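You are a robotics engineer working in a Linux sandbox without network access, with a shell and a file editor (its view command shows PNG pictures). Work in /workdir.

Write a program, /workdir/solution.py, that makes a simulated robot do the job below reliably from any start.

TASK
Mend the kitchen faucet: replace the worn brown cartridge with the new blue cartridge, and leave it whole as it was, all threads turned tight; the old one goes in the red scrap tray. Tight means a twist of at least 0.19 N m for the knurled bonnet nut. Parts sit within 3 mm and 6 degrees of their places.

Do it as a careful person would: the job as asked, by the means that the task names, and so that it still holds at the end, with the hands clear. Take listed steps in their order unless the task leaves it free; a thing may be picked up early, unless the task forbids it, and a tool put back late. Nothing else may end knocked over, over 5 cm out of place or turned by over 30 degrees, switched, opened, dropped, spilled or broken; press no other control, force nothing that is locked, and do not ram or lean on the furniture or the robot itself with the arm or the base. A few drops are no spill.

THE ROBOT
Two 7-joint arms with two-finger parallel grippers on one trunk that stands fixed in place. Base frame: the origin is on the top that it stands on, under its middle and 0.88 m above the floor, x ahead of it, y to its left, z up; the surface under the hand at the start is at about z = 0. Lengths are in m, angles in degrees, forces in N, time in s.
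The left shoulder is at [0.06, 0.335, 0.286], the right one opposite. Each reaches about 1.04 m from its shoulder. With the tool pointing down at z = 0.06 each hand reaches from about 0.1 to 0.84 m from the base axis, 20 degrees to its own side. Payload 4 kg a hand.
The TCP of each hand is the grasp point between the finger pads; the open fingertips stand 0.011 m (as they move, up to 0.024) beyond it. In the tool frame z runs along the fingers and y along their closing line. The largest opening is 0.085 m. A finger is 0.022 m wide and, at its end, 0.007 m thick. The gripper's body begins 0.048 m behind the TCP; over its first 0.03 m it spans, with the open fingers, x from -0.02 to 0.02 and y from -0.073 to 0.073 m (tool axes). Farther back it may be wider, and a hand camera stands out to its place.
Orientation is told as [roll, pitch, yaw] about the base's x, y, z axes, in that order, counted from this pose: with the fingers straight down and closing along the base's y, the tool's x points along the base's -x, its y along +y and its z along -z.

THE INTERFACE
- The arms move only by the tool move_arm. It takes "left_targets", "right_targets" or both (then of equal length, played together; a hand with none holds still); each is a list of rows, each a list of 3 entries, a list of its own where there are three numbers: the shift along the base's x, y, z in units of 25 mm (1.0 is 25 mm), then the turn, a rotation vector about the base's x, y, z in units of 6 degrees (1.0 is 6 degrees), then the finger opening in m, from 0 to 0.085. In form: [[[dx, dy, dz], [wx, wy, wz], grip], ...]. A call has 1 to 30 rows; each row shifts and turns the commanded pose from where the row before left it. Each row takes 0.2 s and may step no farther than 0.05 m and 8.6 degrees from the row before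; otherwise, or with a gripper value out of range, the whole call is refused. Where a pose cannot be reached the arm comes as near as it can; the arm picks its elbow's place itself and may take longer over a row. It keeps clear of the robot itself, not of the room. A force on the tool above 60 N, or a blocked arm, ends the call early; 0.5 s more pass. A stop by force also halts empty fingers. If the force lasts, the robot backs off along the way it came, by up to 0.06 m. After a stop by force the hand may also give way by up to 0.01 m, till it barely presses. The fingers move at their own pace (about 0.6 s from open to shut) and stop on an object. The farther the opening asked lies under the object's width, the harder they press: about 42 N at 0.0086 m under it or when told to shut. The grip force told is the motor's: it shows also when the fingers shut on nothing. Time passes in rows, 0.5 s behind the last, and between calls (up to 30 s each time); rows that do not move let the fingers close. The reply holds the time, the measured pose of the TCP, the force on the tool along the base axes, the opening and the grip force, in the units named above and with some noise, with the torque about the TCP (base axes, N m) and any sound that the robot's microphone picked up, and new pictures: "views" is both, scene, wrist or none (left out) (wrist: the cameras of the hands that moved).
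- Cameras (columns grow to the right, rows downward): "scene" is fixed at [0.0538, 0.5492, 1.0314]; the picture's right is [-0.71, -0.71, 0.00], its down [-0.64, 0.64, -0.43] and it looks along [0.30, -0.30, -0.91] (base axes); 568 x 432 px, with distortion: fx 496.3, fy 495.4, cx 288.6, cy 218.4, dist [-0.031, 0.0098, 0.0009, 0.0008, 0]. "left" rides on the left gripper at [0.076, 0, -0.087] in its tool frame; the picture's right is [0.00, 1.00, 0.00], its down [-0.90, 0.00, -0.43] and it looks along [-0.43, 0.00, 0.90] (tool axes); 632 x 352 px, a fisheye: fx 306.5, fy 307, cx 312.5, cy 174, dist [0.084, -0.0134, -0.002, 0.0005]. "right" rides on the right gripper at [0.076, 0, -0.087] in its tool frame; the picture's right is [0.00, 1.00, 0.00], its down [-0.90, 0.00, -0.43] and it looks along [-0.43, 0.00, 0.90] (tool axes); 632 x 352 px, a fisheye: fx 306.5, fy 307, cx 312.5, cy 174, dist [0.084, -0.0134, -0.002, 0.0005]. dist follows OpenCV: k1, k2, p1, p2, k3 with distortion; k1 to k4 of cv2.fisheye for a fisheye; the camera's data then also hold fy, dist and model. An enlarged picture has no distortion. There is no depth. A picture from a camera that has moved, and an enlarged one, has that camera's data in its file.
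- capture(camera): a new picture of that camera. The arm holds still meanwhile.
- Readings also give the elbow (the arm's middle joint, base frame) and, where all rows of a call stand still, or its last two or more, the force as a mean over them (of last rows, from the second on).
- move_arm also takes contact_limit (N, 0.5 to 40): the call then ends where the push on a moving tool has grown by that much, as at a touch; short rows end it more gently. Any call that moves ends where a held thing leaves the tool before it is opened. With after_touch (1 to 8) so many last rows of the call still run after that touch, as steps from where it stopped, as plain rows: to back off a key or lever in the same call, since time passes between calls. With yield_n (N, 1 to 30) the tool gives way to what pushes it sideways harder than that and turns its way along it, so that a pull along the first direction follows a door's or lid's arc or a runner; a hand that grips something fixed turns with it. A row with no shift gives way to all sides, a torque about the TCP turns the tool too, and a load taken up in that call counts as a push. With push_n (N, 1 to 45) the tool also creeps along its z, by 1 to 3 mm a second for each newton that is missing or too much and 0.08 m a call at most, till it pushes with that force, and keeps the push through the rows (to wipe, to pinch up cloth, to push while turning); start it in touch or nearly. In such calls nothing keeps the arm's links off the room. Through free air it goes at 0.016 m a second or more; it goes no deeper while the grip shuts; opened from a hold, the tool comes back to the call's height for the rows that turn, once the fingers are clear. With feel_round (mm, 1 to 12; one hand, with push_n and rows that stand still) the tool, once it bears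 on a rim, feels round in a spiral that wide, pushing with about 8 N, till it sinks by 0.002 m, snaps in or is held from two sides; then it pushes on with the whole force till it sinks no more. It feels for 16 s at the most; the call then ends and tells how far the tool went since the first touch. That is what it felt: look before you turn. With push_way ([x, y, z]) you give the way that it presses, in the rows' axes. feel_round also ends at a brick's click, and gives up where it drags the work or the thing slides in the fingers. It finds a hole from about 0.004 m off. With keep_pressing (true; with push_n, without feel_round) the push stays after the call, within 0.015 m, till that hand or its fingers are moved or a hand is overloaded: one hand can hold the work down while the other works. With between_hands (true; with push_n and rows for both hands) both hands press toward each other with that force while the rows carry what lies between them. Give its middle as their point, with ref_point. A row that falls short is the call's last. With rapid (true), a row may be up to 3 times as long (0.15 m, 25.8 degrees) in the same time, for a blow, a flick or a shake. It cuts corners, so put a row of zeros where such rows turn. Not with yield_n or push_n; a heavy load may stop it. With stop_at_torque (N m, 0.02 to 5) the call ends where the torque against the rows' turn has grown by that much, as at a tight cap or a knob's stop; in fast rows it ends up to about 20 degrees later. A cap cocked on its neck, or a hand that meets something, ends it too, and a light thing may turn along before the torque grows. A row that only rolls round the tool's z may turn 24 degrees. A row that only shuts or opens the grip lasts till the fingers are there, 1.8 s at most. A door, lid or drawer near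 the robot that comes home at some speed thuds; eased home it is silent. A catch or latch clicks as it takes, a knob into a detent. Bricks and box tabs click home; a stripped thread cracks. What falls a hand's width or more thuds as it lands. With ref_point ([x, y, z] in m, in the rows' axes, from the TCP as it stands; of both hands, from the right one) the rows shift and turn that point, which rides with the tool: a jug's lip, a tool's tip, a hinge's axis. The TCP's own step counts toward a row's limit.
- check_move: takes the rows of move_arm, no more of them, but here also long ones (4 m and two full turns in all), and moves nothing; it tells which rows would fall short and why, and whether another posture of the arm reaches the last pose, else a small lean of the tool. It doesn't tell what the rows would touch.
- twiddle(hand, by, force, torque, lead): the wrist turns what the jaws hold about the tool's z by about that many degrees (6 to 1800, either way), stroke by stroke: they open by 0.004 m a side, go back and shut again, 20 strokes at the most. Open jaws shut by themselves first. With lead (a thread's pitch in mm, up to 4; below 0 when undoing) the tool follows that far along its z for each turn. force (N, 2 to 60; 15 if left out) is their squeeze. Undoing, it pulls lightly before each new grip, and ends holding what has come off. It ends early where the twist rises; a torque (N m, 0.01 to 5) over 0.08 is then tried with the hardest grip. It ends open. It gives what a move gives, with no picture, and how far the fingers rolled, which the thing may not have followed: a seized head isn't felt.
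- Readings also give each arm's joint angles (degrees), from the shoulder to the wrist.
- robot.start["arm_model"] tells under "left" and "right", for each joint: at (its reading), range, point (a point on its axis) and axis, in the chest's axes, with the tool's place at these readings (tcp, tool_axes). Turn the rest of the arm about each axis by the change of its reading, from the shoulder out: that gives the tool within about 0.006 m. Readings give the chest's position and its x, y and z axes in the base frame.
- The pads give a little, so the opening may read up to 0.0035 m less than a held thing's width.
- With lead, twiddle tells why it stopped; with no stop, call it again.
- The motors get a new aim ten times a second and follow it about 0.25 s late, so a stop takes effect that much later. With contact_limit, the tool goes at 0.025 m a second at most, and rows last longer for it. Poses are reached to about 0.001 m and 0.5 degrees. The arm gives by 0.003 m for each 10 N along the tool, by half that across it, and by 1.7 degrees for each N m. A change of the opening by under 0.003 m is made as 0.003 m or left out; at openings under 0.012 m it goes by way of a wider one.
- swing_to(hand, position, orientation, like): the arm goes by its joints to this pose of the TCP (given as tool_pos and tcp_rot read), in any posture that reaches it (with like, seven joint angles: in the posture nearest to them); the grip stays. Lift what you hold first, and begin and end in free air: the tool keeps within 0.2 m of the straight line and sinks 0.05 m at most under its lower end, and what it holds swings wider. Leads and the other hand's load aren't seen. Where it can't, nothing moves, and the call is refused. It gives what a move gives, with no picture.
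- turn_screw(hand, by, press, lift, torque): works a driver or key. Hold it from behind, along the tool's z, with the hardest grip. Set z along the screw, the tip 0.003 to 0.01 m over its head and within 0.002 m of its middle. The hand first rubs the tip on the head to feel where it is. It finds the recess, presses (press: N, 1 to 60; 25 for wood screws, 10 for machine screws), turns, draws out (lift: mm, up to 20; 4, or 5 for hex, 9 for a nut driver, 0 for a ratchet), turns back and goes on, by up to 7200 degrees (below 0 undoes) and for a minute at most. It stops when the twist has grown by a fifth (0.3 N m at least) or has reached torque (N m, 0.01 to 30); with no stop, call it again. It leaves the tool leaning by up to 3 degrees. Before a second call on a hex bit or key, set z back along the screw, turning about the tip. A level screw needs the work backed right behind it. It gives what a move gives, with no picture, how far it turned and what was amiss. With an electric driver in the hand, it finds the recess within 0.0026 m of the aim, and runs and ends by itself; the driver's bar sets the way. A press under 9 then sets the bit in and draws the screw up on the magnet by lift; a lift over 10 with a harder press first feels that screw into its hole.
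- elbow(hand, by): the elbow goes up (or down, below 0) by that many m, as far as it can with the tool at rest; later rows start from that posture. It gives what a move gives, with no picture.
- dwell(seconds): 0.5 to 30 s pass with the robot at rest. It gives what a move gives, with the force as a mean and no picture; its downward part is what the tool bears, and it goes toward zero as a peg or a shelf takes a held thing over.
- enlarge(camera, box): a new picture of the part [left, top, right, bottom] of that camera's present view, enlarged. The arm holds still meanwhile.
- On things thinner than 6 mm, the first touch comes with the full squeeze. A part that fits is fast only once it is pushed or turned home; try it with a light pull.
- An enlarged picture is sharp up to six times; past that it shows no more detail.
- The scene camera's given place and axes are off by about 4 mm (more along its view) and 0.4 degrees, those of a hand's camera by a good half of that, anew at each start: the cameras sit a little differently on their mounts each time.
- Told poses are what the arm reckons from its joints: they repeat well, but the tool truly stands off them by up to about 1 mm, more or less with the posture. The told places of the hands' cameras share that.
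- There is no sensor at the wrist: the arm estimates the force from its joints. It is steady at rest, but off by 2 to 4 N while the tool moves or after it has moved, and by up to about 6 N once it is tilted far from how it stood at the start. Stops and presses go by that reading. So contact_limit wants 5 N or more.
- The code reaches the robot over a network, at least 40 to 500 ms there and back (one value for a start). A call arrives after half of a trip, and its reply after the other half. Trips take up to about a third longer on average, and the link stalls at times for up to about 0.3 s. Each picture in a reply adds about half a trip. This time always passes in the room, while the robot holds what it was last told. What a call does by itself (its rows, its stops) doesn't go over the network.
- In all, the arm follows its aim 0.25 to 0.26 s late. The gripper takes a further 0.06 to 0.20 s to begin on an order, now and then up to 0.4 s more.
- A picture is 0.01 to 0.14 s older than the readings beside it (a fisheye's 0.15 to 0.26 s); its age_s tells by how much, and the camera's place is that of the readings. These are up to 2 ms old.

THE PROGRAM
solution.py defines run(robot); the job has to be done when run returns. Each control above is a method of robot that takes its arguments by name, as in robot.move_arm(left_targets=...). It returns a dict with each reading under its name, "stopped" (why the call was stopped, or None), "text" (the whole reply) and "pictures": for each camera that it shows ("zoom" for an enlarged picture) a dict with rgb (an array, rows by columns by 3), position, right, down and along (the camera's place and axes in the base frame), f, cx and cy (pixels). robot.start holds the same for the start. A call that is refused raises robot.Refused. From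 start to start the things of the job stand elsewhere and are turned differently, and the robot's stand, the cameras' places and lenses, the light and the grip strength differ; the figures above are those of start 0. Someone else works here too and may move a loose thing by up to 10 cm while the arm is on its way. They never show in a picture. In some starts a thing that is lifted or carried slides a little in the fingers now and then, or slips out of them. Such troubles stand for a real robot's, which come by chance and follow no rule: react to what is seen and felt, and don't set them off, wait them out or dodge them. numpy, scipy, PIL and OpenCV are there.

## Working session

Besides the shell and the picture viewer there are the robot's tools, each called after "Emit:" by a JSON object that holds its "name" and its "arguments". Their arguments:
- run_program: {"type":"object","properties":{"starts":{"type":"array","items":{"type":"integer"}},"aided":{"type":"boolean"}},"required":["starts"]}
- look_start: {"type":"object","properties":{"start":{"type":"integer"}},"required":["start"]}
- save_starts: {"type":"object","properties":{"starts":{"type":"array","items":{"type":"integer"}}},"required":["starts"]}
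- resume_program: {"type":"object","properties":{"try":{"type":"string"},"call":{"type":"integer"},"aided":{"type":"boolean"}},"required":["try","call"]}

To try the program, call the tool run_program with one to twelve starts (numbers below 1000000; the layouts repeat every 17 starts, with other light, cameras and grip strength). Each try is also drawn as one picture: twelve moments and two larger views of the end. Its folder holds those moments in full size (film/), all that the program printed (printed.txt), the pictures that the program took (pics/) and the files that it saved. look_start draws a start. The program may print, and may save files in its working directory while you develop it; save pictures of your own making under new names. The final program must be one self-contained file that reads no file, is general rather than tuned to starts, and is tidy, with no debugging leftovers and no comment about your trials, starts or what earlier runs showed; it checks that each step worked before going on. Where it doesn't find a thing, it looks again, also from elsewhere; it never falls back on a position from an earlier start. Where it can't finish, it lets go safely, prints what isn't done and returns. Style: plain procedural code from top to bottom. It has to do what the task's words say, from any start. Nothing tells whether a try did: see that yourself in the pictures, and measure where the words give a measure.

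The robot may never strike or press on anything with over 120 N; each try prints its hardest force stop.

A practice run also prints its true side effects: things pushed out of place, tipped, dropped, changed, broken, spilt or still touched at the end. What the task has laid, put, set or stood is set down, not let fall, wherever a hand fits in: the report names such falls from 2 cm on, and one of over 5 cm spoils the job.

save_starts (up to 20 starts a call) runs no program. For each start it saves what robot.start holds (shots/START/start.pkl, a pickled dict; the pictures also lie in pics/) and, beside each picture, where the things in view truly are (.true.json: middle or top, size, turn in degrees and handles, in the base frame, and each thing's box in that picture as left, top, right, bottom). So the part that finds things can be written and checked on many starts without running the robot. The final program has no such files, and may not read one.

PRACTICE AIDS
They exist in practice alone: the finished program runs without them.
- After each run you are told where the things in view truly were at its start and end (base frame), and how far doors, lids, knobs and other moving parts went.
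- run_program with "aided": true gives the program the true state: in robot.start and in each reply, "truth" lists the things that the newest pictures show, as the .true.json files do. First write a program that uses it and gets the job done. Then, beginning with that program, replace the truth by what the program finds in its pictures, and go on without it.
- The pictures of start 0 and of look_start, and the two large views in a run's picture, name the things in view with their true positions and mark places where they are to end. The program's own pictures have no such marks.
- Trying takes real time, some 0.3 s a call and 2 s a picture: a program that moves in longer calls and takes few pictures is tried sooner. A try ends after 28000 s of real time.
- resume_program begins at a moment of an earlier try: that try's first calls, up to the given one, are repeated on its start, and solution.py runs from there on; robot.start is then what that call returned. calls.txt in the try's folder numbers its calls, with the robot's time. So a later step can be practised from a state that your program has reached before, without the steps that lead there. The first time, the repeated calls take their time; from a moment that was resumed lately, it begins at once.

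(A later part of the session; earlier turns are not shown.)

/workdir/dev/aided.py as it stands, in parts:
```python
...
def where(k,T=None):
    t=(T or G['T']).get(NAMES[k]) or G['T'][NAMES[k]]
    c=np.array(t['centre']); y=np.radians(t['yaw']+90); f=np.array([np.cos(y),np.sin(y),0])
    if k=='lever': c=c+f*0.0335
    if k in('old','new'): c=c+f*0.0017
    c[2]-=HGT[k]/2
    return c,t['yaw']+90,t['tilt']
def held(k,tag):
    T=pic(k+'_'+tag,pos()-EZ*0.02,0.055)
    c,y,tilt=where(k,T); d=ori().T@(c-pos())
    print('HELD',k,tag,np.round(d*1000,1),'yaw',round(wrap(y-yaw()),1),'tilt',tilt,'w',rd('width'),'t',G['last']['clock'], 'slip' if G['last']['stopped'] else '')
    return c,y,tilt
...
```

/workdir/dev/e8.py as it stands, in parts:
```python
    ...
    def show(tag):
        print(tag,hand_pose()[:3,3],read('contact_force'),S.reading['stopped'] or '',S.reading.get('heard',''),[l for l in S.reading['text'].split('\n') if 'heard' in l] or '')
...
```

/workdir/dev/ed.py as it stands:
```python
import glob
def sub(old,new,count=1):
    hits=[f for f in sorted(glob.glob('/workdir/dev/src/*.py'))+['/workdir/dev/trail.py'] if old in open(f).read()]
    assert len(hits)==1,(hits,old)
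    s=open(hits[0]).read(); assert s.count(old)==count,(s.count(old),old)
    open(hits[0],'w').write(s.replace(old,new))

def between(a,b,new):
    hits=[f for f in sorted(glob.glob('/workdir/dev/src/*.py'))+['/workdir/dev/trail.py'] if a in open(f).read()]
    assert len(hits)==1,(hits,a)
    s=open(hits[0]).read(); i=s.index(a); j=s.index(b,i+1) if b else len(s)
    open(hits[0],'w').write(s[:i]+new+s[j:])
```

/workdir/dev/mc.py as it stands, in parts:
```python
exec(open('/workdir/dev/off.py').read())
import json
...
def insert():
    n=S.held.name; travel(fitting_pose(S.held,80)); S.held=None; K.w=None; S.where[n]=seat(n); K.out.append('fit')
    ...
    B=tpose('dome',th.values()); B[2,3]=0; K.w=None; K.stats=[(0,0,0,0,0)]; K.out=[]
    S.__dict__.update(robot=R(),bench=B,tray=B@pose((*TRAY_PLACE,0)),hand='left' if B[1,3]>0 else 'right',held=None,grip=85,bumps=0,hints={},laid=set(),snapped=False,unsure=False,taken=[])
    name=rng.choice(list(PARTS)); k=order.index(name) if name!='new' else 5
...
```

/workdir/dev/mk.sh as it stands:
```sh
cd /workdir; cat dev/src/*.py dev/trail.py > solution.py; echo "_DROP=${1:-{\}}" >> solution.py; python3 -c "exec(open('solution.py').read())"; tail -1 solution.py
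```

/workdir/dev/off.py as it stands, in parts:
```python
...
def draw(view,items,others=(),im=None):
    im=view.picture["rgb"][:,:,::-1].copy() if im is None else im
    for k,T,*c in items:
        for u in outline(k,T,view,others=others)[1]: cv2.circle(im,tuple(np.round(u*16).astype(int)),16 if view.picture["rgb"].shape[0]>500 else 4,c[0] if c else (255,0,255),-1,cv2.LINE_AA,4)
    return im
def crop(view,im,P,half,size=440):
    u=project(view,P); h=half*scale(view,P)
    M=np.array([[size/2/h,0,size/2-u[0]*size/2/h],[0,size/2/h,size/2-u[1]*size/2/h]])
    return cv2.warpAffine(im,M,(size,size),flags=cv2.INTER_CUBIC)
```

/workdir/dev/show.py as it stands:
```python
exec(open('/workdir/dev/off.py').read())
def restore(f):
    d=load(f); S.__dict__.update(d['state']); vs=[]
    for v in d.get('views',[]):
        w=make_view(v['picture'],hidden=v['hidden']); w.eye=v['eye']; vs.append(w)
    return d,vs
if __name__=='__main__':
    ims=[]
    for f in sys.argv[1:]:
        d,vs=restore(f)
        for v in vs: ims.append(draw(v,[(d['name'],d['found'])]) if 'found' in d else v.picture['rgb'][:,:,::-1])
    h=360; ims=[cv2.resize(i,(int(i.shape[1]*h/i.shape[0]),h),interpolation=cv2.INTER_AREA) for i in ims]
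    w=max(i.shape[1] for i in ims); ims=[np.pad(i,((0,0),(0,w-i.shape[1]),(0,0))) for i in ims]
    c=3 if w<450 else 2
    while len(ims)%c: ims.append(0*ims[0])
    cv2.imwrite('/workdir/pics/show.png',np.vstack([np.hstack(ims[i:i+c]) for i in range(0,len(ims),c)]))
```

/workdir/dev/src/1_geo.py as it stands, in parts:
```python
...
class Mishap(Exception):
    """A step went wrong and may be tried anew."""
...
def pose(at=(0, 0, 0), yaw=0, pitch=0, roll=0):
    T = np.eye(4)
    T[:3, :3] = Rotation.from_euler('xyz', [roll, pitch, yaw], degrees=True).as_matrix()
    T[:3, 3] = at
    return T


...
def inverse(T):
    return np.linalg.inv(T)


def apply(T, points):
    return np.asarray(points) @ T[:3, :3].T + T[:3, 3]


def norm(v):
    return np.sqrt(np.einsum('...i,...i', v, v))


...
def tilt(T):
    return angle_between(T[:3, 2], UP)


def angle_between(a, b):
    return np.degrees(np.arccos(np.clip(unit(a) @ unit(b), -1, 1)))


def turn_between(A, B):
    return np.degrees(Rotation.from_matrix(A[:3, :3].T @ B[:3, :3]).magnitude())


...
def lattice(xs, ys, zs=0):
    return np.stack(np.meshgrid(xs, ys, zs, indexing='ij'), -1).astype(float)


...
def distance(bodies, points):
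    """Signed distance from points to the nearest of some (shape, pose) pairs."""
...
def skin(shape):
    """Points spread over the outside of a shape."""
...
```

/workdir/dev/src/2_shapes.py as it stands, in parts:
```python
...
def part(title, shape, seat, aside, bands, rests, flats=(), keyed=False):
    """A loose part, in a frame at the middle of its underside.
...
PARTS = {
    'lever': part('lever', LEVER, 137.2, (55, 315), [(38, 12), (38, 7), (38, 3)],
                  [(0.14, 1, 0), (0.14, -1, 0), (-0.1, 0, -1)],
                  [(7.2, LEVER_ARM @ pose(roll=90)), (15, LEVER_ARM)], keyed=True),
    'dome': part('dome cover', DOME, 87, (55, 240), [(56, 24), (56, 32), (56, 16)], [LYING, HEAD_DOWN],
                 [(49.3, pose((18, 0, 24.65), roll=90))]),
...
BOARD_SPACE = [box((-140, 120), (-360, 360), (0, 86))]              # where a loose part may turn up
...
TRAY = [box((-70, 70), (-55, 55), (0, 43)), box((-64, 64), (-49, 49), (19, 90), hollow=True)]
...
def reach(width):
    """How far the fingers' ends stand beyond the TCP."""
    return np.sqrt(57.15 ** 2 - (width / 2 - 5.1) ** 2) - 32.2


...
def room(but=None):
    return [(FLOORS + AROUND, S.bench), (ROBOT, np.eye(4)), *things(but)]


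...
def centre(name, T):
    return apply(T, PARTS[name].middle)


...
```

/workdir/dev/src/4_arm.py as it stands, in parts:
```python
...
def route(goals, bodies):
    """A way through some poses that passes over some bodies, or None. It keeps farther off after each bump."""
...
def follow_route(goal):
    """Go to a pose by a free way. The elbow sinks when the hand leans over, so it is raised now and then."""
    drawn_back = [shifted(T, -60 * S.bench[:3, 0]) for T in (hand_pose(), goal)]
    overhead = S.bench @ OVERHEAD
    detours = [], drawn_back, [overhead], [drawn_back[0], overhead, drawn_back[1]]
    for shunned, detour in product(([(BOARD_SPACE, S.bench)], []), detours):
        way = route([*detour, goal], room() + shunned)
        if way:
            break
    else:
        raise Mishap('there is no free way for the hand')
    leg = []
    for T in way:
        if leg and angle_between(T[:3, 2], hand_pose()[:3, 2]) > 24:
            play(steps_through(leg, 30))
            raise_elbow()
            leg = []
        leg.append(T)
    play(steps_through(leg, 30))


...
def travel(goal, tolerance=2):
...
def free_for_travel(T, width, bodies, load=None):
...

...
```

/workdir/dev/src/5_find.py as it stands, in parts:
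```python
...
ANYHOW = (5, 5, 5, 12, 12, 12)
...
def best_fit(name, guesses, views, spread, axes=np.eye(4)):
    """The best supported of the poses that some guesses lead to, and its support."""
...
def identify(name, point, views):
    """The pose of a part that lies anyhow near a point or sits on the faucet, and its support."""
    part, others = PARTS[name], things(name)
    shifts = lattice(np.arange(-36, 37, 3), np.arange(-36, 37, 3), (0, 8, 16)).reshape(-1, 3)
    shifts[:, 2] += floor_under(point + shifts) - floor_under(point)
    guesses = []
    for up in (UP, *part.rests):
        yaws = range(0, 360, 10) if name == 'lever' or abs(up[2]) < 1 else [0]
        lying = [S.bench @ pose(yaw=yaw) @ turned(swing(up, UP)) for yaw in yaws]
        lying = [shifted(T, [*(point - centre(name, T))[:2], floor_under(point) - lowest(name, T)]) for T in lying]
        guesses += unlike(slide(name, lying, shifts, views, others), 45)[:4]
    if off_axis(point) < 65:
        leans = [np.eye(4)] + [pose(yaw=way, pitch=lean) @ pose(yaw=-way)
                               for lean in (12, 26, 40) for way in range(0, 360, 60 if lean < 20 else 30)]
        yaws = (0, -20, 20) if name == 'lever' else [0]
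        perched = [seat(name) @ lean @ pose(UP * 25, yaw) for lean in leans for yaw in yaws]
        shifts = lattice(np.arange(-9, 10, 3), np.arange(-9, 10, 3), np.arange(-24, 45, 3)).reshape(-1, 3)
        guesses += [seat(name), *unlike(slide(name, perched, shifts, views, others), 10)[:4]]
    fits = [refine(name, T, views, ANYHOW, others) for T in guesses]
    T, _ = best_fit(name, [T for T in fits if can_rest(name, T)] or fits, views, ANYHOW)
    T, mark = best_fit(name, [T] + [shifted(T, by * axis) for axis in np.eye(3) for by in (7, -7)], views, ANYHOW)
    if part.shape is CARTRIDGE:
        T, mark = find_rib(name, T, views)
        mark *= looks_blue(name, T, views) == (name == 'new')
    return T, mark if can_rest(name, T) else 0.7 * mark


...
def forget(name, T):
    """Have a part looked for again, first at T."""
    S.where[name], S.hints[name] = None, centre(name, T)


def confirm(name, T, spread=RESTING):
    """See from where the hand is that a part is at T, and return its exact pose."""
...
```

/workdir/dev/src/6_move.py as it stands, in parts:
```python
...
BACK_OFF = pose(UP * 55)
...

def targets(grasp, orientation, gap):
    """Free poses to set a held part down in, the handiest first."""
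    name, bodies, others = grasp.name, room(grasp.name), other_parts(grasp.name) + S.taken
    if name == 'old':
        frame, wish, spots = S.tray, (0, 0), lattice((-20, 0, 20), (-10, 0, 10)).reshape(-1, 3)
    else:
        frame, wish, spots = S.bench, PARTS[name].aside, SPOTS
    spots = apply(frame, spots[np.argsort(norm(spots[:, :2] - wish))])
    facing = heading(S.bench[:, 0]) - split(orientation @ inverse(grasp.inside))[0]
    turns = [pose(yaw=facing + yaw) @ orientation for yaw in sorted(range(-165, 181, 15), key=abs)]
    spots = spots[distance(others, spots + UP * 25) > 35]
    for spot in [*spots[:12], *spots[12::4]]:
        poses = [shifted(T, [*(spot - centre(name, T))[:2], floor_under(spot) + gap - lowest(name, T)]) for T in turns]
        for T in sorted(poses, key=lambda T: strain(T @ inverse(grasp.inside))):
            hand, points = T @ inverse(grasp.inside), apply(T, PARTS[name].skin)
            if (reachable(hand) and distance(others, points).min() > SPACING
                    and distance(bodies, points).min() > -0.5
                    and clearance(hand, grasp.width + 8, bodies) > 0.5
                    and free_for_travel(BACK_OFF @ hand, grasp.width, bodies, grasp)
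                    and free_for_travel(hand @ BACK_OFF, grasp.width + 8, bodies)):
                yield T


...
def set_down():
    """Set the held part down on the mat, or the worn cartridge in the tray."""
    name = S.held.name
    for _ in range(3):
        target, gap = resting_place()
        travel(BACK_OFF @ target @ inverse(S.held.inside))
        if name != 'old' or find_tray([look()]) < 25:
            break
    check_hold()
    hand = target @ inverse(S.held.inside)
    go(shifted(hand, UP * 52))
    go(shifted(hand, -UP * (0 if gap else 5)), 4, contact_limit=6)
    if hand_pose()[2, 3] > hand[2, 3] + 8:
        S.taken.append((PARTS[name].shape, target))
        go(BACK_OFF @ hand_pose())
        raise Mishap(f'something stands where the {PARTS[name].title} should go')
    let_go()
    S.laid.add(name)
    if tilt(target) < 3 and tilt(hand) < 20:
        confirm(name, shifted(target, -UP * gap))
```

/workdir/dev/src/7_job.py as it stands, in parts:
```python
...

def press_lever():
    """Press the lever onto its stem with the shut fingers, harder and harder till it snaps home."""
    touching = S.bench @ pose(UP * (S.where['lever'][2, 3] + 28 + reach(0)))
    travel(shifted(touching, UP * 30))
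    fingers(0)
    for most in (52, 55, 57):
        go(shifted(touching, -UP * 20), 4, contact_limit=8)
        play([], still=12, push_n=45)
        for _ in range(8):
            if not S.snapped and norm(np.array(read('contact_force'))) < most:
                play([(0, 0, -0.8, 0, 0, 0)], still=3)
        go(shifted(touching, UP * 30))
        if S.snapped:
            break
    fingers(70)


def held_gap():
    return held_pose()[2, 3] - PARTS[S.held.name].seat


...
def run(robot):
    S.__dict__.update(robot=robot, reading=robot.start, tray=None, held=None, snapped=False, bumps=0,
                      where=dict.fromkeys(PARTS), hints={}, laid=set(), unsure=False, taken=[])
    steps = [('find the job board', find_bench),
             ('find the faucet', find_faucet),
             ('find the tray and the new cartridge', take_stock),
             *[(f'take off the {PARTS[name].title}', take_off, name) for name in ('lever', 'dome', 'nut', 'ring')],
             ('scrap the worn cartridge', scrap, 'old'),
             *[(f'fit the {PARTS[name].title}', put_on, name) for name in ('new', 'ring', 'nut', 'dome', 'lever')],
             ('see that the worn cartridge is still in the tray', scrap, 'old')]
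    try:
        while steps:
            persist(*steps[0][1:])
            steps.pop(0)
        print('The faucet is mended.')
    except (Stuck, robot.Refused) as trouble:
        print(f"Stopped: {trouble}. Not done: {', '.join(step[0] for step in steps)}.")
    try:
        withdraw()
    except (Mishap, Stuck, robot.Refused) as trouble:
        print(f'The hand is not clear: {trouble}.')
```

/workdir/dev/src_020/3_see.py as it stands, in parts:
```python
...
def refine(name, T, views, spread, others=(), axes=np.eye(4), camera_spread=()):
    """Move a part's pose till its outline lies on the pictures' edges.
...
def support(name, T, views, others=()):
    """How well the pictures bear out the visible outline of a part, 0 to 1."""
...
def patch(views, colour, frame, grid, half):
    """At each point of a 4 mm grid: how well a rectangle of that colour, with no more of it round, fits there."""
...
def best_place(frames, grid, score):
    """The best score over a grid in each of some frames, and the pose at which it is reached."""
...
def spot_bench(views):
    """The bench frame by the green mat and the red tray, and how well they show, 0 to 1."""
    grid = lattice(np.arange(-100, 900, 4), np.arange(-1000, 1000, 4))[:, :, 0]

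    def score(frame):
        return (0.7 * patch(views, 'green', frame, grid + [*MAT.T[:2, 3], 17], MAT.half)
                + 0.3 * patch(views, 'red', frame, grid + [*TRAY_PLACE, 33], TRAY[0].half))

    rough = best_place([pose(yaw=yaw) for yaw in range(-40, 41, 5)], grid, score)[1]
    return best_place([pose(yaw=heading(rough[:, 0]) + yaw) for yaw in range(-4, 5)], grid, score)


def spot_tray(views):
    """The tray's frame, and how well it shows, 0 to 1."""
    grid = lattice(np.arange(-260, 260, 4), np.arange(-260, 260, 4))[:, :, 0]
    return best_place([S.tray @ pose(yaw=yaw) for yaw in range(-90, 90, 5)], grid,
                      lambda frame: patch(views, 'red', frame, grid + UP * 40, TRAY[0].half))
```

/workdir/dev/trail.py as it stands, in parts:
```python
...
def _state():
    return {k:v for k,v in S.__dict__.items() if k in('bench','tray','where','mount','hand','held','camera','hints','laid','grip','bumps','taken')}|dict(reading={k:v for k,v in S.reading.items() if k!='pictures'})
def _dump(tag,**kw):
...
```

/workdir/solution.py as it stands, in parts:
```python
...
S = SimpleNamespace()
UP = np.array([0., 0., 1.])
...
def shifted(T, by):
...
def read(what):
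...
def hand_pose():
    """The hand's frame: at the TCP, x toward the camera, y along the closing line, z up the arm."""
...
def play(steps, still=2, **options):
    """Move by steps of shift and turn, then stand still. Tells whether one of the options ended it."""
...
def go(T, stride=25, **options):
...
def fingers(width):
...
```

Emit:
{"name": "resume_program", "arguments": {"try": "021_start217", "call": 546, "aided": true}}

```text
start 217: the program ran to its end; ended at 1190 s after 11 calls; force stops 0; side effects: none; picture: runs/023_start217/film.png
truly, at the start (base frame, m): new blue cartridge middle [0.441, -0.454, 0.053], turned 62.0 degrees; dome cover middle [0.389, -0.274, 0.112], turned -82.0 degrees; lever handle middle [0.355, -0.278, 0.155], turned -82.0 degrees; red scrap tray top [0.417, -0.562, 0.019], turned -82.0 degrees; stud finder middle [0.608, 0.087, 0.376], turned -172.0 degrees; moisture meter middle [0.618, -0.033, 0.373], turned -172.0 degrees; stud finder button middle [0.623, 0.089, 0.395], slid to -0.0 (shut 0.0, open 0.003); voltage pen middle [0.635, -0.132, 0.37], turned -172.0 degrees; outlet tester middle [0.655, -0.492, 0.377], turned -82.0 degrees; line laser middle [0.667, -0.36, 0.408], turned -172.0 degrees; voltage pen button middle [0.682, -0.126, 0.383], slid to -0.0 (shut 0.0, open 0.003); line laser switch middle [0.677, -0.358, 0.463], turned to -25.0 degrees (shut -25.0, open 25.0); laser measure middle [0.65, -0.231, 0.374], turned -172.0 degrees; wedges drawer middle [0.586, 0.294, 0.385], slid to 0.0 (shut 0.0, open 0.133); spares drawer middle [0.586, 0.294, 0.307], slid to 0.0 (shut 0.0, open 0.133); laser measure button middle [0.666, -0.229, 0.391], slid to -0.0 (shut 0.0, open 0.003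)
truly, at the end (base frame, m): dome cover middle [0.39, -0.273, 0.112], turned -83.0 degrees; lever handle middle [0.356, -0.28, 0.156], turned -78.0 degrees; worn brown cartridge middle [0.422, -0.559, 0.038], turned 97.0 degrees; red scrap tray top [0.417, -0.565, 0.019], turned -81.0 degrees; faucet body middle [0.342, -0.28, 0.058], turned -83.0 degrees; faucet job board middle [0.379, -0.275, 0.015], turned -82.0 degrees; faucet leaflet middle [0.621, -0.184, 0.133], turned -84.0 degrees; brad box middle [0.527, 0.433, 0.304], turned -84.0 degrees; elbows drawer middle [0.551, 0.554, 0.385], slid to 0.0 (shut 0.0, open 0.133); braces drawer middle [0.551, 0.554, 0.463], slid to 0.0 (shut 0.0, open 0.133); laser measure middle [0.65, -0.231, 0.374], turned -172.0 degrees; tees drawer middle [0.568, 0.424, 0.385], slid to 0.0 (shut 0.0, open 0.133); pucks drawer middle [0.551, 0.554, 0.307], slid to 0.0 (shut 0.0, open 0.133); brads drawer middle [0.569, 0.424, 0.307], slid to -0.0 (shut 0.0, open 0.133); laser measure button middle [0.666, -0.229, 0.391], slid to -0.0 (shut 0.0, open 0.003); voltage pen middle [0.635, -0.132, 0.37], turned -172.0 degrees
truly, parts that move: stud finder button slides from 0 (shut) to 3 (open) mm: -0 at the start, -0 to -0 on the way, -0 at the end; voltage pen button slides from 0 (shut) to 3 (open) mm: -0 at the start, -0 to -0 on the way, -0 at the end; line laser switch turns from -25 (shut) to 25 (open) degrees: -25 at the start, -25 to -25 on the way, -25 at the end; wedges drawer slides from 0 (shut) to 133 (open) mm: 0 at the start, 0 to 0 on the way, 0 at the end; spares drawer slides from 0 (shut) to 133 (open) mm: 0 at the start, 0 to 0 on the way, 0 at the end; laser measure button slides from 0 (shut) to 3 (open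) mm: -0 at the start, -0 to -0 on the way, -0 at the end; elbows drawer slides from 0 (shut) to 133 (open) mm: 0 at the start, 0 to 0 on the way, 0 at the end; braces drawer slides from 0 (shut) to 133 (open) mm: 0 at the start, 0 to 0 on the way, 0 at the end
begin [ 387.4 -274.2  219.7] [1.7, -0.6, -0.7] [-0.03, 0.25, 0.02] None
touch [ 388.2 -273.7  199.2] [-0.1, 0.8, 1.3] [-0.22, -0.08, 0.05] None
push [ 388.8 -273.9  191.1] [-8.3, -2.1, 44.6] [0.0, 0.63, 0.13] None
(-1.5, 0, 0) [ 388.6 -273.9  191. ] [-6.0, -1.9, 44.3] [-0.11, 0.62, 0.16] None
(-1.5, 0, 0) [ 388.3 -273.8  191. ] [-4.3, -2.5, 45.4] [-0.13, 0.56, 0.14] None
(3, 0, 0) [ 388.8 -273.9  191. ] [-8.3, -1.6, 44.5] [-0.04, 0.68, 0.14] None
(0, 2, 0) [ 388.9 -273.4  191. ] [-8.1, -4.7, 45.5] [-0.27, 0.67, 0.07] None
(0, -4, 0) [ 388.9 -274.3  190.9] [-8.2, 1.4, 44.3] [-0.11, 0.67, 0.09] None
(0, 2, 0) [ 389.1 -273.9  190.9] [-9.3, -1.1, 46.9] [-0.17, 0.68, 0.09] None
(0, 0, 4) [ 388.6 -274.   190. ] [-8.1, -3.2, 42.8] [-0.12, 0.68, 0.25] snap
```

```bash
cd /workdir && cat dev/src/*.py > solution.py && cat >> solution.py <<'E'

def run(robot):
    S.__dict__.update(robot=robot, reading=robot.start, held=None, snapped=False, bumps=0, hand='right', grip=54)
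    def say(t):
        tr=robot.capture(camera='right')['truth']
        print(t, hand_pose()[:3,3].round(1), read('tcp_rot')[2], read('contact_force'), read('moment'), S.reading.get('heard'), [(x['name'][:3],x['centre'][2],x['yaw'],x.get('tilt')) for x in tr if x['name'][:3] in ('lev','new')])
    say('begin'); fingers(0)
    go(shifted(hand_pose(), -UP*50), 4, contact_limit=8); say('touch')
    for n,a in ((30,1),(30,2),(38,2),(45,1),(45,2),(45,3)):
        play([], still=8, push_n=n)
        play([(0,0,0,0,0,a*s) for s in (1,0,-1,-1,0,1)*3], still=3, push_n=n); say(str((n,a)))
        if S.snapped: break
    play([(0,0,0,0,0,3)], still=3, push_n=n); say('after +3')
    play([(0,0,0,0,0,-3)], still=3, push_n=n); say('after 0')
    go(shifted(hand_pose(), UP*40)); say('end')
E
```

```text
(no output)
```

Emit:
{"name": "resume_program", "arguments": {"try": "021_start217", "call": 546, "aided": true}}

```text
start 217: the program ran to its end; ended at 1209 s after 22 calls; force stops 0; side effects: none; picture: runs/024_start217/film.png
truly, at the start (base frame, m): new blue cartridge middle [0.441, -0.454, 0.053], turned 62.0 degrees; dome cover middle [0.389, -0.274, 0.112], turned -82.0 degrees; lever handle middle [0.355, -0.278, 0.155], turned -82.0 degrees; red scrap tray top [0.417, -0.562, 0.019], turned -82.0 degrees; stud finder middle [0.608, 0.087, 0.376], turned -172.0 degrees; moisture meter middle [0.618, -0.033, 0.373], turned -172.0 degrees; stud finder button middle [0.623, 0.089, 0.395], slid to -0.0 (shut 0.0, open 0.003); voltage pen middle [0.635, -0.132, 0.37], turned -172.0 degrees; outlet tester middle [0.655, -0.492, 0.377], turned -82.0 degrees; line laser middle [0.667, -0.36, 0.408], turned -172.0 degrees; voltage pen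 button middle [0.682, -0.126, 0.383], slid to -0.0 (shut 0.0, open 0.003); line laser switch middle [0.677, -0.358, 0.463], turned to -25.0 degrees (shut -25.0, open 25.0); laser measure middle [0.65, -0.231, 0.374], turned -172.0 degrees; wedges drawer middle [0.586, 0.294, 0.385], slid to 0.0 (shut 0.0, open 0.133); spares drawer middle [0.586, 0.294, 0.307], slid to 0.0 (shut 0.0, open 0.133); laser measure button middle [0.666, -0.229, 0.391], slid to -0.0 (shut 0.0, open 0.003)
truly, at the end (base frame, m): dome cover middle [0.39, -0.273, 0.112], turned -82.0 degrees; lever handle middle [0.356, -0.278, 0.155], turned -83.0 degrees; worn brown cartridge middle [0.422, -0.559, 0.038], turned 97.0 degrees; red scrap tray top [0.418, -0.565, 0.019], turned -81.0 degrees; faucet body middle [0.342, -0.28, 0.058], turned -82.0 degrees; faucet job board middle [0.379, -0.275, 0.015], turned -82.0 degrees; faucet leaflet middle [0.621, -0.184, 0.133], turned -84.0 degrees; brad box middle [0.527, 0.433, 0.304], turned -84.0 degrees; elbows drawer middle [0.551, 0.554, 0.385], slid to 0.0 (shut 0.0, open 0.133); braces drawer middle [0.551, 0.554, 0.463], slid to 0.0 (shut 0.0, open 0.133); tees drawer middle [0.568, 0.424, 0.385], slid to 0.0 (shut 0.0, open 0.133); laser measure middle [0.65, -0.231, 0.374], turned -172.0 degrees; pucks drawer middle [0.551, 0.554, 0.307], slid to 0.0 (shut 0.0, open 0.133); brads drawer middle [0.569, 0.424, 0.307], slid to -0.0 (shut 0.0, open 0.133); laser measure button middle [0.666, -0.229, 0.391], slid to -0.0 (shut 0.0, open 0.003); voltage pen middle [0.635, -0.132, 0.37], turned -172.0 degrees
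truly, parts that move: stud finder button slides from 0 (shut) to 3 (open) mm: -0 at the start, -0 to -0 on the way, -0 at the end; voltage pen button slides from 0 (shut) to 3 (open) mm: -0 at the start, -0 to -0 on the way, -0 at the end; line laser switch turns from -25 (shut) to 25 (open) degrees: -25 at the start, -25 to -25 on the way, -25 at the end; wedges drawer slides from 0 (shut) to 133 (open) mm: 0 at the start, 0 to 0 on the way, 0 at the end; spares drawer slides from 0 (shut) to 133 (open) mm: 0 at the start, 0 to 0 on the way, 0 at the end; laser measure button slides from 0 (shut) to 3 (open) mm: -0 at the start, -0 to -0 on the way, -0 at the end; elbows drawer slides from 0 (shut) to 133 (open) mm: 0 at the start, 0 to 0 on the way, 0 at the end; braces drawer slides from 0 (shut) to 133 (open) mm: 0 at the start, 0 to 0 on the way, 0 at the end
begin [ 387.4 -274.2  219.7] -172.8 [1.7, -0.6, -0.7] [-0.03, 0.25, 0.02] None [('new', 0.117, -83.0, 0), ('lev', 0.163, -82.0, 2)]
touch [ 388.1 -273.7  199.2] -172.8 [0.6, 0.4, 1.4] [-0.2, 0.05, 0.02] None [('new', 0.117, -83.0, 0), ('lev', 0.163, -82.0, 2)]
(30, 1) [ 388.7 -274.   191.1] -172.7 [-5.1, -0.7, 31.1] [-0.1, 0.49, 0.13] None [('new', 0.117, -83.0, 0), ('lev', 0.156, -82.0, 1)]
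(30, 2) [ 388.8 -273.9  191.1] -172.8 [-4.7, 0.1, 29.7] [-0.2, 0.55, 0.05] None [('new', 0.117, -83.0, 0), ('lev', 0.156, -82.0, 1)]
(38, 2) [ 389.2 -273.8  191. ] -172.9 [-7.6, -1.5, 37.8] [-0.09, 0.33, -0.09] None [('new', 0.117, -83.0, 0), ('lev', 0.156, -82.0, 1)]
(45, 1) [ 389.2 -273.8  190.2] -173.2 [-7.6, -1.2, 44.8] [-0.23, 0.9, -0.06] snap [('new', 0.117, -84.0, 0), ('lev', 0.155, -83.0, 0)]
after +3 [ 389.3 -273.3  190.2] -170.1 [-8.3, -0.2, 44.5] [-0.31, 0.7, -0.26] None [('new', 0.117, -84.0, 0), ('lev', 0.155, -83.0, 0)]
after 0 [ 389.5 -273.6  190.2] -172.3 [-7.5, -1.9, 44.2] [-0.28, 0.81, 0.24] None [('new', 0.117, -84.0, 0), ('lev', 0.155, -83.0, 0)]
end [ 388.2 -274.1  211.1] -172.8 [0.6, -0.3, 0.1] [-0.16, 0.09, -0.03] None [('new', 0.117, -84.0, 0), ('lev', 0.155, -83.0, 0)]
```

```bash
cd /workdir && cat > /tmp/e.py <<'E'
import sys; sys.path.insert(0,'/workdir/dev')
from ed import *
between('def press_lever():','def held_gap():','''def press_lever():
    """Press the lever onto its stem with the shut fingers, twisting a little to and fro, till it snaps home."""
    touching = S.bench @ pose(UP * (S.where['lever'][2, 3] + 28 + reach(0)))
    travel(shifted(touching, UP * 30))
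    fingers(0)
    for angle, force in ((1, 0), (2, 0), (2, 49), (3, 52), (3, 54)):
        go(shifted(touching, -UP * 20), 4, contact_limit=8)
        play([], still=12, push_n=45)
        for _ in range(8):
            if not S.snapped and norm(np.array(read('contact_force'))) < force:
                play([(0, 0, -0.8, 0, 0, 0)], still=3)
        if not S.snapped:
            play([(0, 0, 0, 0, 0, angle * way) for way in (1, 0, -1, -1, 0, 1) * 4])
        go(shifted(touching, UP * 30))
        if S.snapped:
            return fingers(70)
    raise Mishap('the lever does not snap home')


''')
sub("[(0.14, 1, 0), (0.14, -1, 0), (-0.1, 0, -1)],","[(0.14, 1, 0), (0.14, -1, 0), (-0.1, 0, -1), (0.4, 0, 1)],")
sub("""    S.where[name], S.hints[name] = None, centre(name, T)


def confirm""","""    S.where[name], S.hints[name], S.last[name] = None, centre(name, T), T


def confirm""")
sub("""    guesses = []
    for up in (UP, *part.rests):""","""    guesses = [T for other, T in S.last.items() if other == name and norm(centre(name, T) - point) < 50]
    for up in (UP, *part.rests):""")
sub("hints={}, laid=set(), unsure=False","hints={}, last={}, laid=set(), unsure=False")
sub("'laid','grip','bumps','taken')","'laid','grip','bumps','taken','last')")
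sub("""    for shunned, detour in product(([(BOARD_SPACE, S.bench)], []), detours):
        way = route([*detour, goal], room() + shunned)
""","""    for high, detour in product([False] if S.held else [True, False], detours):
        way = route([*detour, goal], room() + [(BOARD_SPACE, S.bench)] * high)
""")
sub('''    """Go to a pose by a free way. The elbow sinks when the hand leans over, so it is raised now and then."""''',
'''    """Go to a pose by a free way: low with a part in the hand, else high enough for any that has been moved.

    The elbow sinks when the hand leans over, so it is raised now and then.
    """''')
sub("""        travel(BACK_OFF @ target @ inverse(S.held.inside))
""","""        travel(shifted(target, hover(name)) @ inverse(S.held.inside))
""")
sub("    go(shifted(hand, UP * 52))\n","    go(shifted(hand, hover(name) - UP * 3))\n")
sub("free_for_travel(BACK_OFF @ hand, grasp.width, bodies, grasp)","free_for_travel(shifted(hand, hover(name)), grasp.width, bodies, grasp)")
sub('''def targets(grasp, orientation, gap):''','''def hover(name):
    """From how far above a part is lowered by feel: from the tray's rim, or from over the other parts."""
    return UP * (25 if name == 'old' else 55)


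def targets(grasp, orientation, gap):''')
sub('''    """The tray's frame, and how well it shows, 0 to 1."""
    grid = lattice(np.arange(-260, 260, 4), np.arange(-260, 260, 4))[:, :, 0]
    return best_place([S.tray @ pose(yaw=yaw) for yaw in range(-90, 90, 5)], grid,
                      lambda frame: patch(views, 'red', frame, grid + UP * 40, TRAY[0].half))
''','''    """How well the tray shows, 0 to 1, and its frame; in doubt, it is where it was."""
    grid = lattice(np.arange(-260, 260, 4), np.arange(-260, 260, 4))[:, :, 0]

    def score(frame):
        unmoved = (norm(grid) < 5) * (turn_between(frame, S.tray) < 1)
        return patch(views, 'red', frame, grid + UP * 40, TRAY[0].half) + 0.08 * unmoved

    return best_place([S.tray @ pose(yaw=yaw) for yaw in range(-90, 90, 5)], grid, score)
''')
sub('''"""The bench frame by the green mat and the red tray, and how well they show, 0 to 1."""''','''"""How well the green mat and the red tray show, 0 to 1, and the bench frame that they give."""''')
E
python3 /tmp/e.py; sed -i 's/unsure=False/unsure=False,last={}/' dev/mc.py dev/flow.py; cat dev/t13.py; sed -i 's/^def restore(f):$/S.last={}; S.taken=[]\ndef restore(f):/' dev/show.py; grep -h "spot_tray" runs/02[01]*/log.txt | awk '{print $4}' | sort | head -5;  python3 dev/show.py runs/021_start206/d0{17,18,29}_ident_dome.pkl; ls runs/021_start206/
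```

```text
__name__='x'; exec(open('/workdir/dev/show.py').read())
for f in sys.argv[1:]:
    try: d,vs=restore(f)
    except Exception as e: continue
    t=time.time(); n=d['name']; T,m=identify(n,d['point'],vs); tr=d['truth'].get(NAMES[n]); e='--'
    if tr:
        P=apply(T,PARTS[n].skin); c=apply(T,(PARTS[n].skin.max(0)+PARTS[n].skin.min(0))/2); C=np.array(tr['centre'])*1000
        e='%s d%.0f t%.0f/%.0f off%.0f'%('OK ' if norm(c-C)<5 and abs(tilt(T)-tr.get('tilt',0))<8 else 'bad',norm(c-C),tilt(T),tr.get('tilt',0),norm((C-d['point'])[:2]))
    print(f.split('/')[-2][:3]+f.split('/')[-2][9:],f.split('/')[-1][1:4],n,'%.2f>%.2f'%(d['mark'],m),e,'%.0fs'%(time.time()-t),flush=True)
0.55
0.56
0.58
0.59
0.60
calls.txt
d001_survey.pkl
d002_ident_new.pkl
d003_ident_lever.pkl
d004_ident_dome.pkl
d005_ident_dome.pkl
d006_ident_nut.pkl
d007_ident_nut.pkl
d008_survey.pkl
d009_ident_nut.pkl
d010_ident_nut.pkl
d011_ident_nut.pkl
d012_ident_ring.pkl
d013_ident_nut.pkl
d014_ident_nut.pkl
d015_low_dome.pkl
d016_ident_dome.pkl
d017_survey.pkl
d018_ident_dome.pkl
d019_ident_dome.pkl
d020_survey.pkl
d021_ident_dome.pkl
d022_ident_dome.pkl
d023_ident_dome.pkl
d024_ident_dome.pkl
d025_ident_dome.pkl
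d026_ident_dome.pkl
d027_ident_dome.pkl
d028_ident_dome.pkl
d029_ident_dome.pkl
d030_low_dome.pkl
d031_low_dome.pkl
d032_low_dome.pkl
d033_low_dome.pkl
d034_ident_dome.pkl
d035_low_dome.pkl
d036_ident_dome.pkl
d037_ident_dome.pkl
d038_ident_dome.pkl
film
film.png
log.txt
pics
printed.txt
solution.pyTraceback (most recent call last):
  File "/workdir/dev/show.py", line 11, in <module>
    d,vs=restore(f)
         ~~~~~~~^^^
  File "/workdir/dev/show.py", line 4, in restore
    d=load(f); S.__dict__.update(d['state']); vs=[]
  File "<string>", line 9, in load
FileNotFoundError: [Errno 2] No such file or directory: 'runs/021_start206/d017_ident_dome.pkl'
```

```bash
cd /workdir && python3 dev/show.py runs/021_start206/d0{18,21,22}_ident_dome.pkl; python3 dev/t13.py runs/021_start214/d00[3457]_ident_lever.pkl runs/021_start206/d0{18,21,22}_ident_dome.pkl; sed -n '643,690p' runs/021_start206/log.txt | sed 's/  */ /g' | grep -v "dump\| at \[" | cut -c1-170
```

```text
021214 003 lever 0.63>0.64 OK  d1 t25/24 off69 16s
021214 004 lever 0.43>0.67 OK  d1 t24/24 off30 14s
021214 005 lever 0.41>0.63 OK  d1 t24/24 off32 13s
021214 007 lever 0.42>0.64 OK  d1 t25/24 off22 14s
021206 018 dome 0.56>0.56 OK  d1 t0/0 off28 4s
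021206 021 dome 0.48>0.48 OK  d2 t93/90 off40 4s
021206 022 dome 0.45>0.45 OK  d2 t93/90 off1 4s
 761 1780.3 identified dome 0.36 [ 0.4 1. 81.3] y0.0 t0.9 5s
 761 1780.3 plan 0.2s ('hand', '[ -2.6 132.9 55.2] y-52.6 t18.4', 'w', 56, 64, False)
 761 1780.3 come_to <dome w56 [-11.7 -0. 27.1]> 64
 764 1793.8 fit dome 0.53 [-19.2 155.8 43.2] y-53.8 t93.5 TRUE [ -6.2 137. 44. ] tilt 90 n1 v1
 766 1798.8 go-> False [ -2.9 133.2 52.8] y-53.7 t18.5 aim [ -2.7 133.4 53.3] y-53.7 t18.5 F [0.9, 1.0, 2.8] held 
 767 1798.8 fit dome 0.46 [-20.1 155.1 43. ] y-51.7 t93.4 TRUE [ -6.2 137. 44. ] tilt 90 n1 v1
 767 1798.8 take <dome w56 [-11.7 -0. 27.1]>
 770 1803.3 fit dome 0.54 [-19.6 155.4 62.4] y-51.9 t92.5 TRUE [ -6.2 137. 64. ] tilt 90 n1 v1
 770 1803.3 fit dome 0.54 [-20. 156.2 62.7] y-53.7 t98.4 TRUE [ -6.2 137. 64. ] tilt 90 n3 v1
 770 1803.3 hold [-23.2 -0.3 -18.8] t74.0 w54.7
 770 1803.3 set_down
 770 1803.3 rest [ 53.7 244.3 22.8] y-73.7 t12.0 gap 0.0 0s
 776 1814.0 fit dome 0.51 [ 53.1 244.6 77.6] y-73.8 t11.9 TRUE [ 53.5 242.3 100. ] tilt 170 n1 v1
 776 1814.0 fit dome 0.53 [ 52.9 245.4 77. ] y-73.9 t18.3 TRUE [ 53.5 242.3 100. ] tilt 170 n3 v1
 776 1814.0 hold [-23.2 -0.5 -18.7] t74.0 w54.7
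 778 1819.9 go-> True [ 51.7 249.4 52.5] y-75.1 t61.8 aim [ 51.6 249.5 47. ] y-75.2 t62.0 F [0.3, -0.1, 3.0] held [ 53.9 244.3 23.3] y-73.4 t12.1
 778 1819.9 let_go
 781 1824.7 inspect dome [ 55.2 240. 44.4]
 791 1844.0 fit dome 0.80 [ 54.3 247.4 65.9] y113.0 t179.8 TRUE [ 54. 246.4 42. ] tilt 180 n6 v3
 791 1844.0 fit dome 0.80 [ 54.4 247.3 65.9] y115.0 t179.8 TRUE [ 54. 246.4 42. ] tilt 180 n7 v3
 791 1844.0 identified dome 0.80 [ 54.4 247.3 65.9] y115.0 t179.8 6s
 791 1844.0 plan 0.6s ('hand', '[ 54.8 255.9 50.5] y87.4 t45.1', 'w', 56, 74, False)
 791 1844.0 come_to <dome w56 [ 0.4 -8.6 15.4]> 74
 797 1859.6 fit dome 0.75 [ 54.4 247.3 65.4] y-7.8 t179.8 TRUE [ 54. 246.4 42. ] tilt 180 n1 v1
 799 1864.5 go-> False [ 54.8 255.6 49.8] y87.5 t45.2 aim [ 54.7 255.9 50. ] y87.5 t45.2 F [-0.6, 1.3, 3.6] held 
 800 1864.5 fit dome 0.57 [ 54.2 247.2 65.1] y-29.2 t179.8 TRUE [ 54. 246.4 42. ] tilt 180 n1 v1
 800 1864.5 take <dome w56 [ 0.4 -8.6 15.4]>
 803 1869.2 fit dome 0.68 [ 54.3 246.7 84.2] y6.3 t179.5 TRUE [ 54. 246.4 61. ] tilt 180 n1 v1
 803 1869.2 fit dome 0.69 [ 54.2 246.5 84.1] y-0.0 t179.2 TRUE [ 54. 246.4 61. ] tilt 180 n3 v1
 803 1869.2 hold [-16.5 0.1 4.3] t134.4 w55.6
 803 1869.2 set_down
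 803 1869.2 rest [ 44.2 258.7 45. ] y-152.7 t90.0 gap 0.0 0s
 805 1877.0 SOUND ['heard: thud']
 805 1880.0 !! Mishap the dome cover slipped out of the fingers | hand [ 51.9 247.6 137.7] y-56.3 t44.2 w0.0 stopped in row 12 (left hand): the held thing left the tool; 
 805 1880.0 review dome
```

View /workdir/pics/show.png

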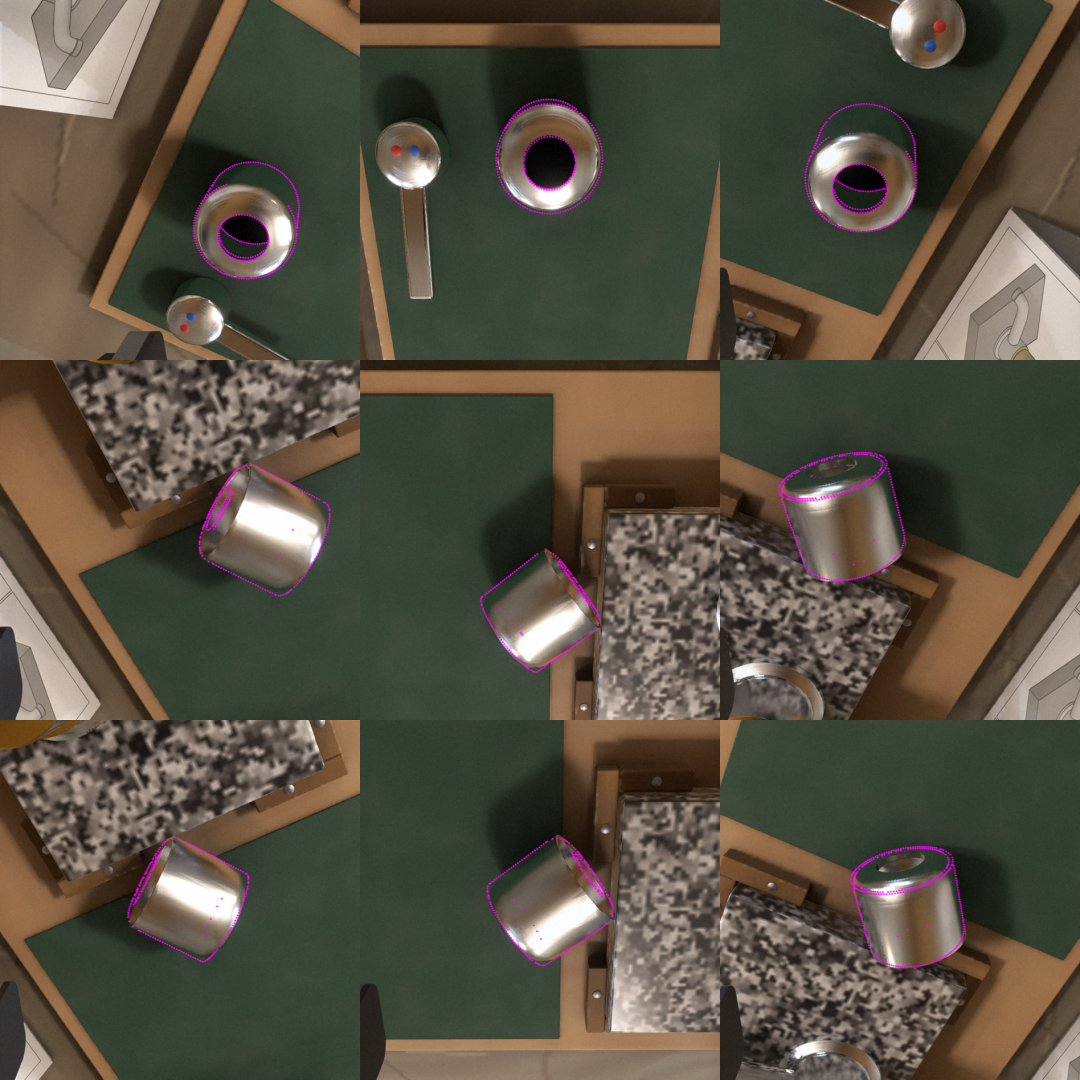

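```bash
cd /workdir && cat > /tmp/e.py <<'E'
import sys; sys.path.insert(0,'/workdir/dev')
from ed import *
sub("""    T, mark = best_fit(name, [T] + [shifted(T, by * axis) for axis in np.eye(3) for by in (7, -7)], views, ANYHOW)
""","""    end_for_end = refine(name, T @ pose(UP * part.skin[:, 2].max(), roll=180), views, ANYHOW, others)
    nearby = [shifted(T, by * axis) for axis in np.eye(3) for by in (7, -7)]
    T, mark = best_fit(name, [T, end_for_end, *nearby], views, ANYHOW)
    if name == 'ring' and tilt(T) > 90:
        T = T @ pose(UP * part.skin[:, 2].max(), roll=180)
""")
sub("""    end_for_end = refine(name, T @ pose(UP * part.skin[:, 2].max(), roll=180), views, ANYHOW, others)
    nearby = [shifted(T, by * axis) for axis in np.eye(3) for by in (7, -7)]
    T, mark = best_fit(name, [T, end_for_end, *nearby], views, ANYHOW)
    if name == 'ring' and tilt(T) > 90:
        T = T @ pose(UP * part.skin[:, 2].max(), roll=180)
""","""    guesses = [T] + [shifted(T, by * axis) for axis in np.eye(3) for by in (7, -7)]
    if name != 'ring':
        end_for_end = T @ pose(UP * part.skin[:, 2].max(), roll=180)
        guesses.append(refine(name, end_for_end, views, ANYHOW, others))
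    T, mark = best_fit(name, guesses, views, ANYHOW)
""")
E
python3 /tmp/e.py; sh dev/mk.sh; ls runs/02[01]*/d*_ident_{dome,nut}.pkl | wc -l; ls runs/02[01]*/d*_ident_{dome,nut}.pkl | xargs -P2 -n 35 python3 dev/t13.py | sort > /tmp/t13.txt; awk '{split($4,a,">"); if ($5!="OK" && a[2]>0.38 || a[2]-a[1]>0.02 || a[1]-a[2]>0.02 || $5=="OK" && a[2]<0.6) print}' /tmp/t13.txt
```

```text
_DROP={}
50
020209 008 dome 0.50>0.50 OK  d1 t1/0 off27 4s
020209 009 dome 0.55>0.55 OK  d1 t0/0 off1 4s
020209 011 dome 0.51>0.51 OK  d1 t0/0 off27 4s
020209 012 dome 0.57>0.57 OK  d1 t0/0 off1 4s
020211 006 dome 0.53>0.53 OK  d1 t0/0 off22 4s
021206 018 dome 0.56>0.56 OK  d1 t0/0 off28 4s
021206 021 dome 0.48>0.48 OK  d1 t90/90 off40 4s
021206 022 dome 0.45>0.48 OK  d1 t89/90 off1 4s
021206 023 dome 0.45>0.49 OK  d1 t90/90 off14 4s
021206 024 dome 0.46>0.50 OK  d1 t90/90 off1 4s
021206 027 dome 0.46>0.47 OK  d1 t90/90 off37 4s
021206 028 dome 0.45>0.48 OK  d1 t90/90 off1 4s
021206 036 dome 0.46>0.46 bad d5 t83/90 off48 4s
021206 037 dome 0.59>0.59 OK  d1 t90/90 off2 4s
021206 038 dome 0.55>0.55 OK  d1 t1/0 off1 4s
```

```bash
cd /workdir && cat > /tmp/a.py <<'E'
__name__='x'; exec(open('/workdir/dev/show.py').read())
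ims=[]
for f in ('021_start206/d022','021_start206/d037'):
    d,vs=restore('/workdir/runs/'+f+'_ident_dome.pkl'); T,m=identify('dome',d['point'],vs); print(m,[round(support('dome',T,[v]),2) for v in vs],angle_between(T[:3,2],d['found'][:3,2]))
    ims.append(np.hstack([crop(v,draw(v,[('dome',T)]),centre('dome',T),42) for v in vs]))
cv2.imwrite('/workdir/pics/show.png',np.vstack(ims))
E
python3 /tmp/a.py
```

```text
0.4833009713359953 [np.float64(0.63), np.float64(0.6), np.float64(0.74)] 177.70068409707378
0.5853186372747473 [np.float64(0.54), np.float64(0.6), np.float64(0.48)] 0.0036237034220402906
```

View /workdir/pics/show.png

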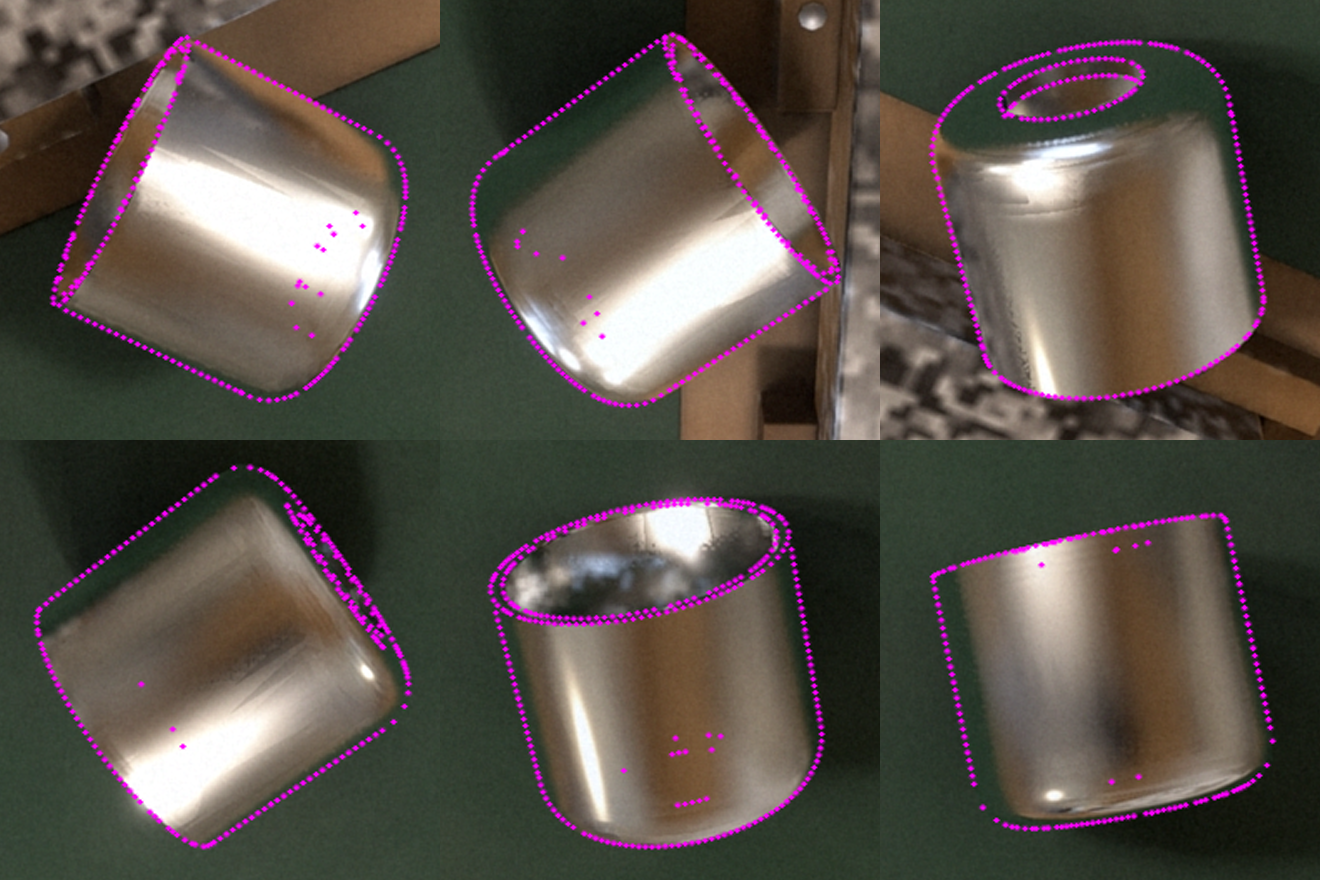

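```bash
cd /workdir && cat > /tmp/a.py <<'E'
__name__='x'; exec(open('/workdir/dev/show.py').read())
d,vs=restore('/workdir/runs/021_start206/d022_ident_dome.pkl'); T,m=identify('dome',d['point'],vs)
P=apply(T,PARTS['dome'].skin)
for sh,U in room('dome'):
    for s in sh:
        if not s.hollow:
            dd=distance([([s],U)],P)
            if dd.min()<5: print(s.T[:3,3],s.half,dd.min().round(1),apply(inverse(S.bench),P[dd.argmin()]))
print(apply(inverse(S.bench),centre('dome',T)))
E
python3 /tmp/a.py
```

```text
[-10.    0.  -17.5] [130.  360.   32.5] 0.4 [  8.06 118.3   15.44]
[-10.  240.    8.5] [120.  110.    8.5] -1.4 [ -1.78 131.45  15.61]
[-30.    0.   14.5] [ 92.  112.   14.5] -5.3 [ -7.73 106.38  23.68]
[-30.    0.   22.5] [ 80.  100.   22.5] 1.3 [-14.15 101.33  43.5 ]
[ -4.67 135.4   43.66]
```

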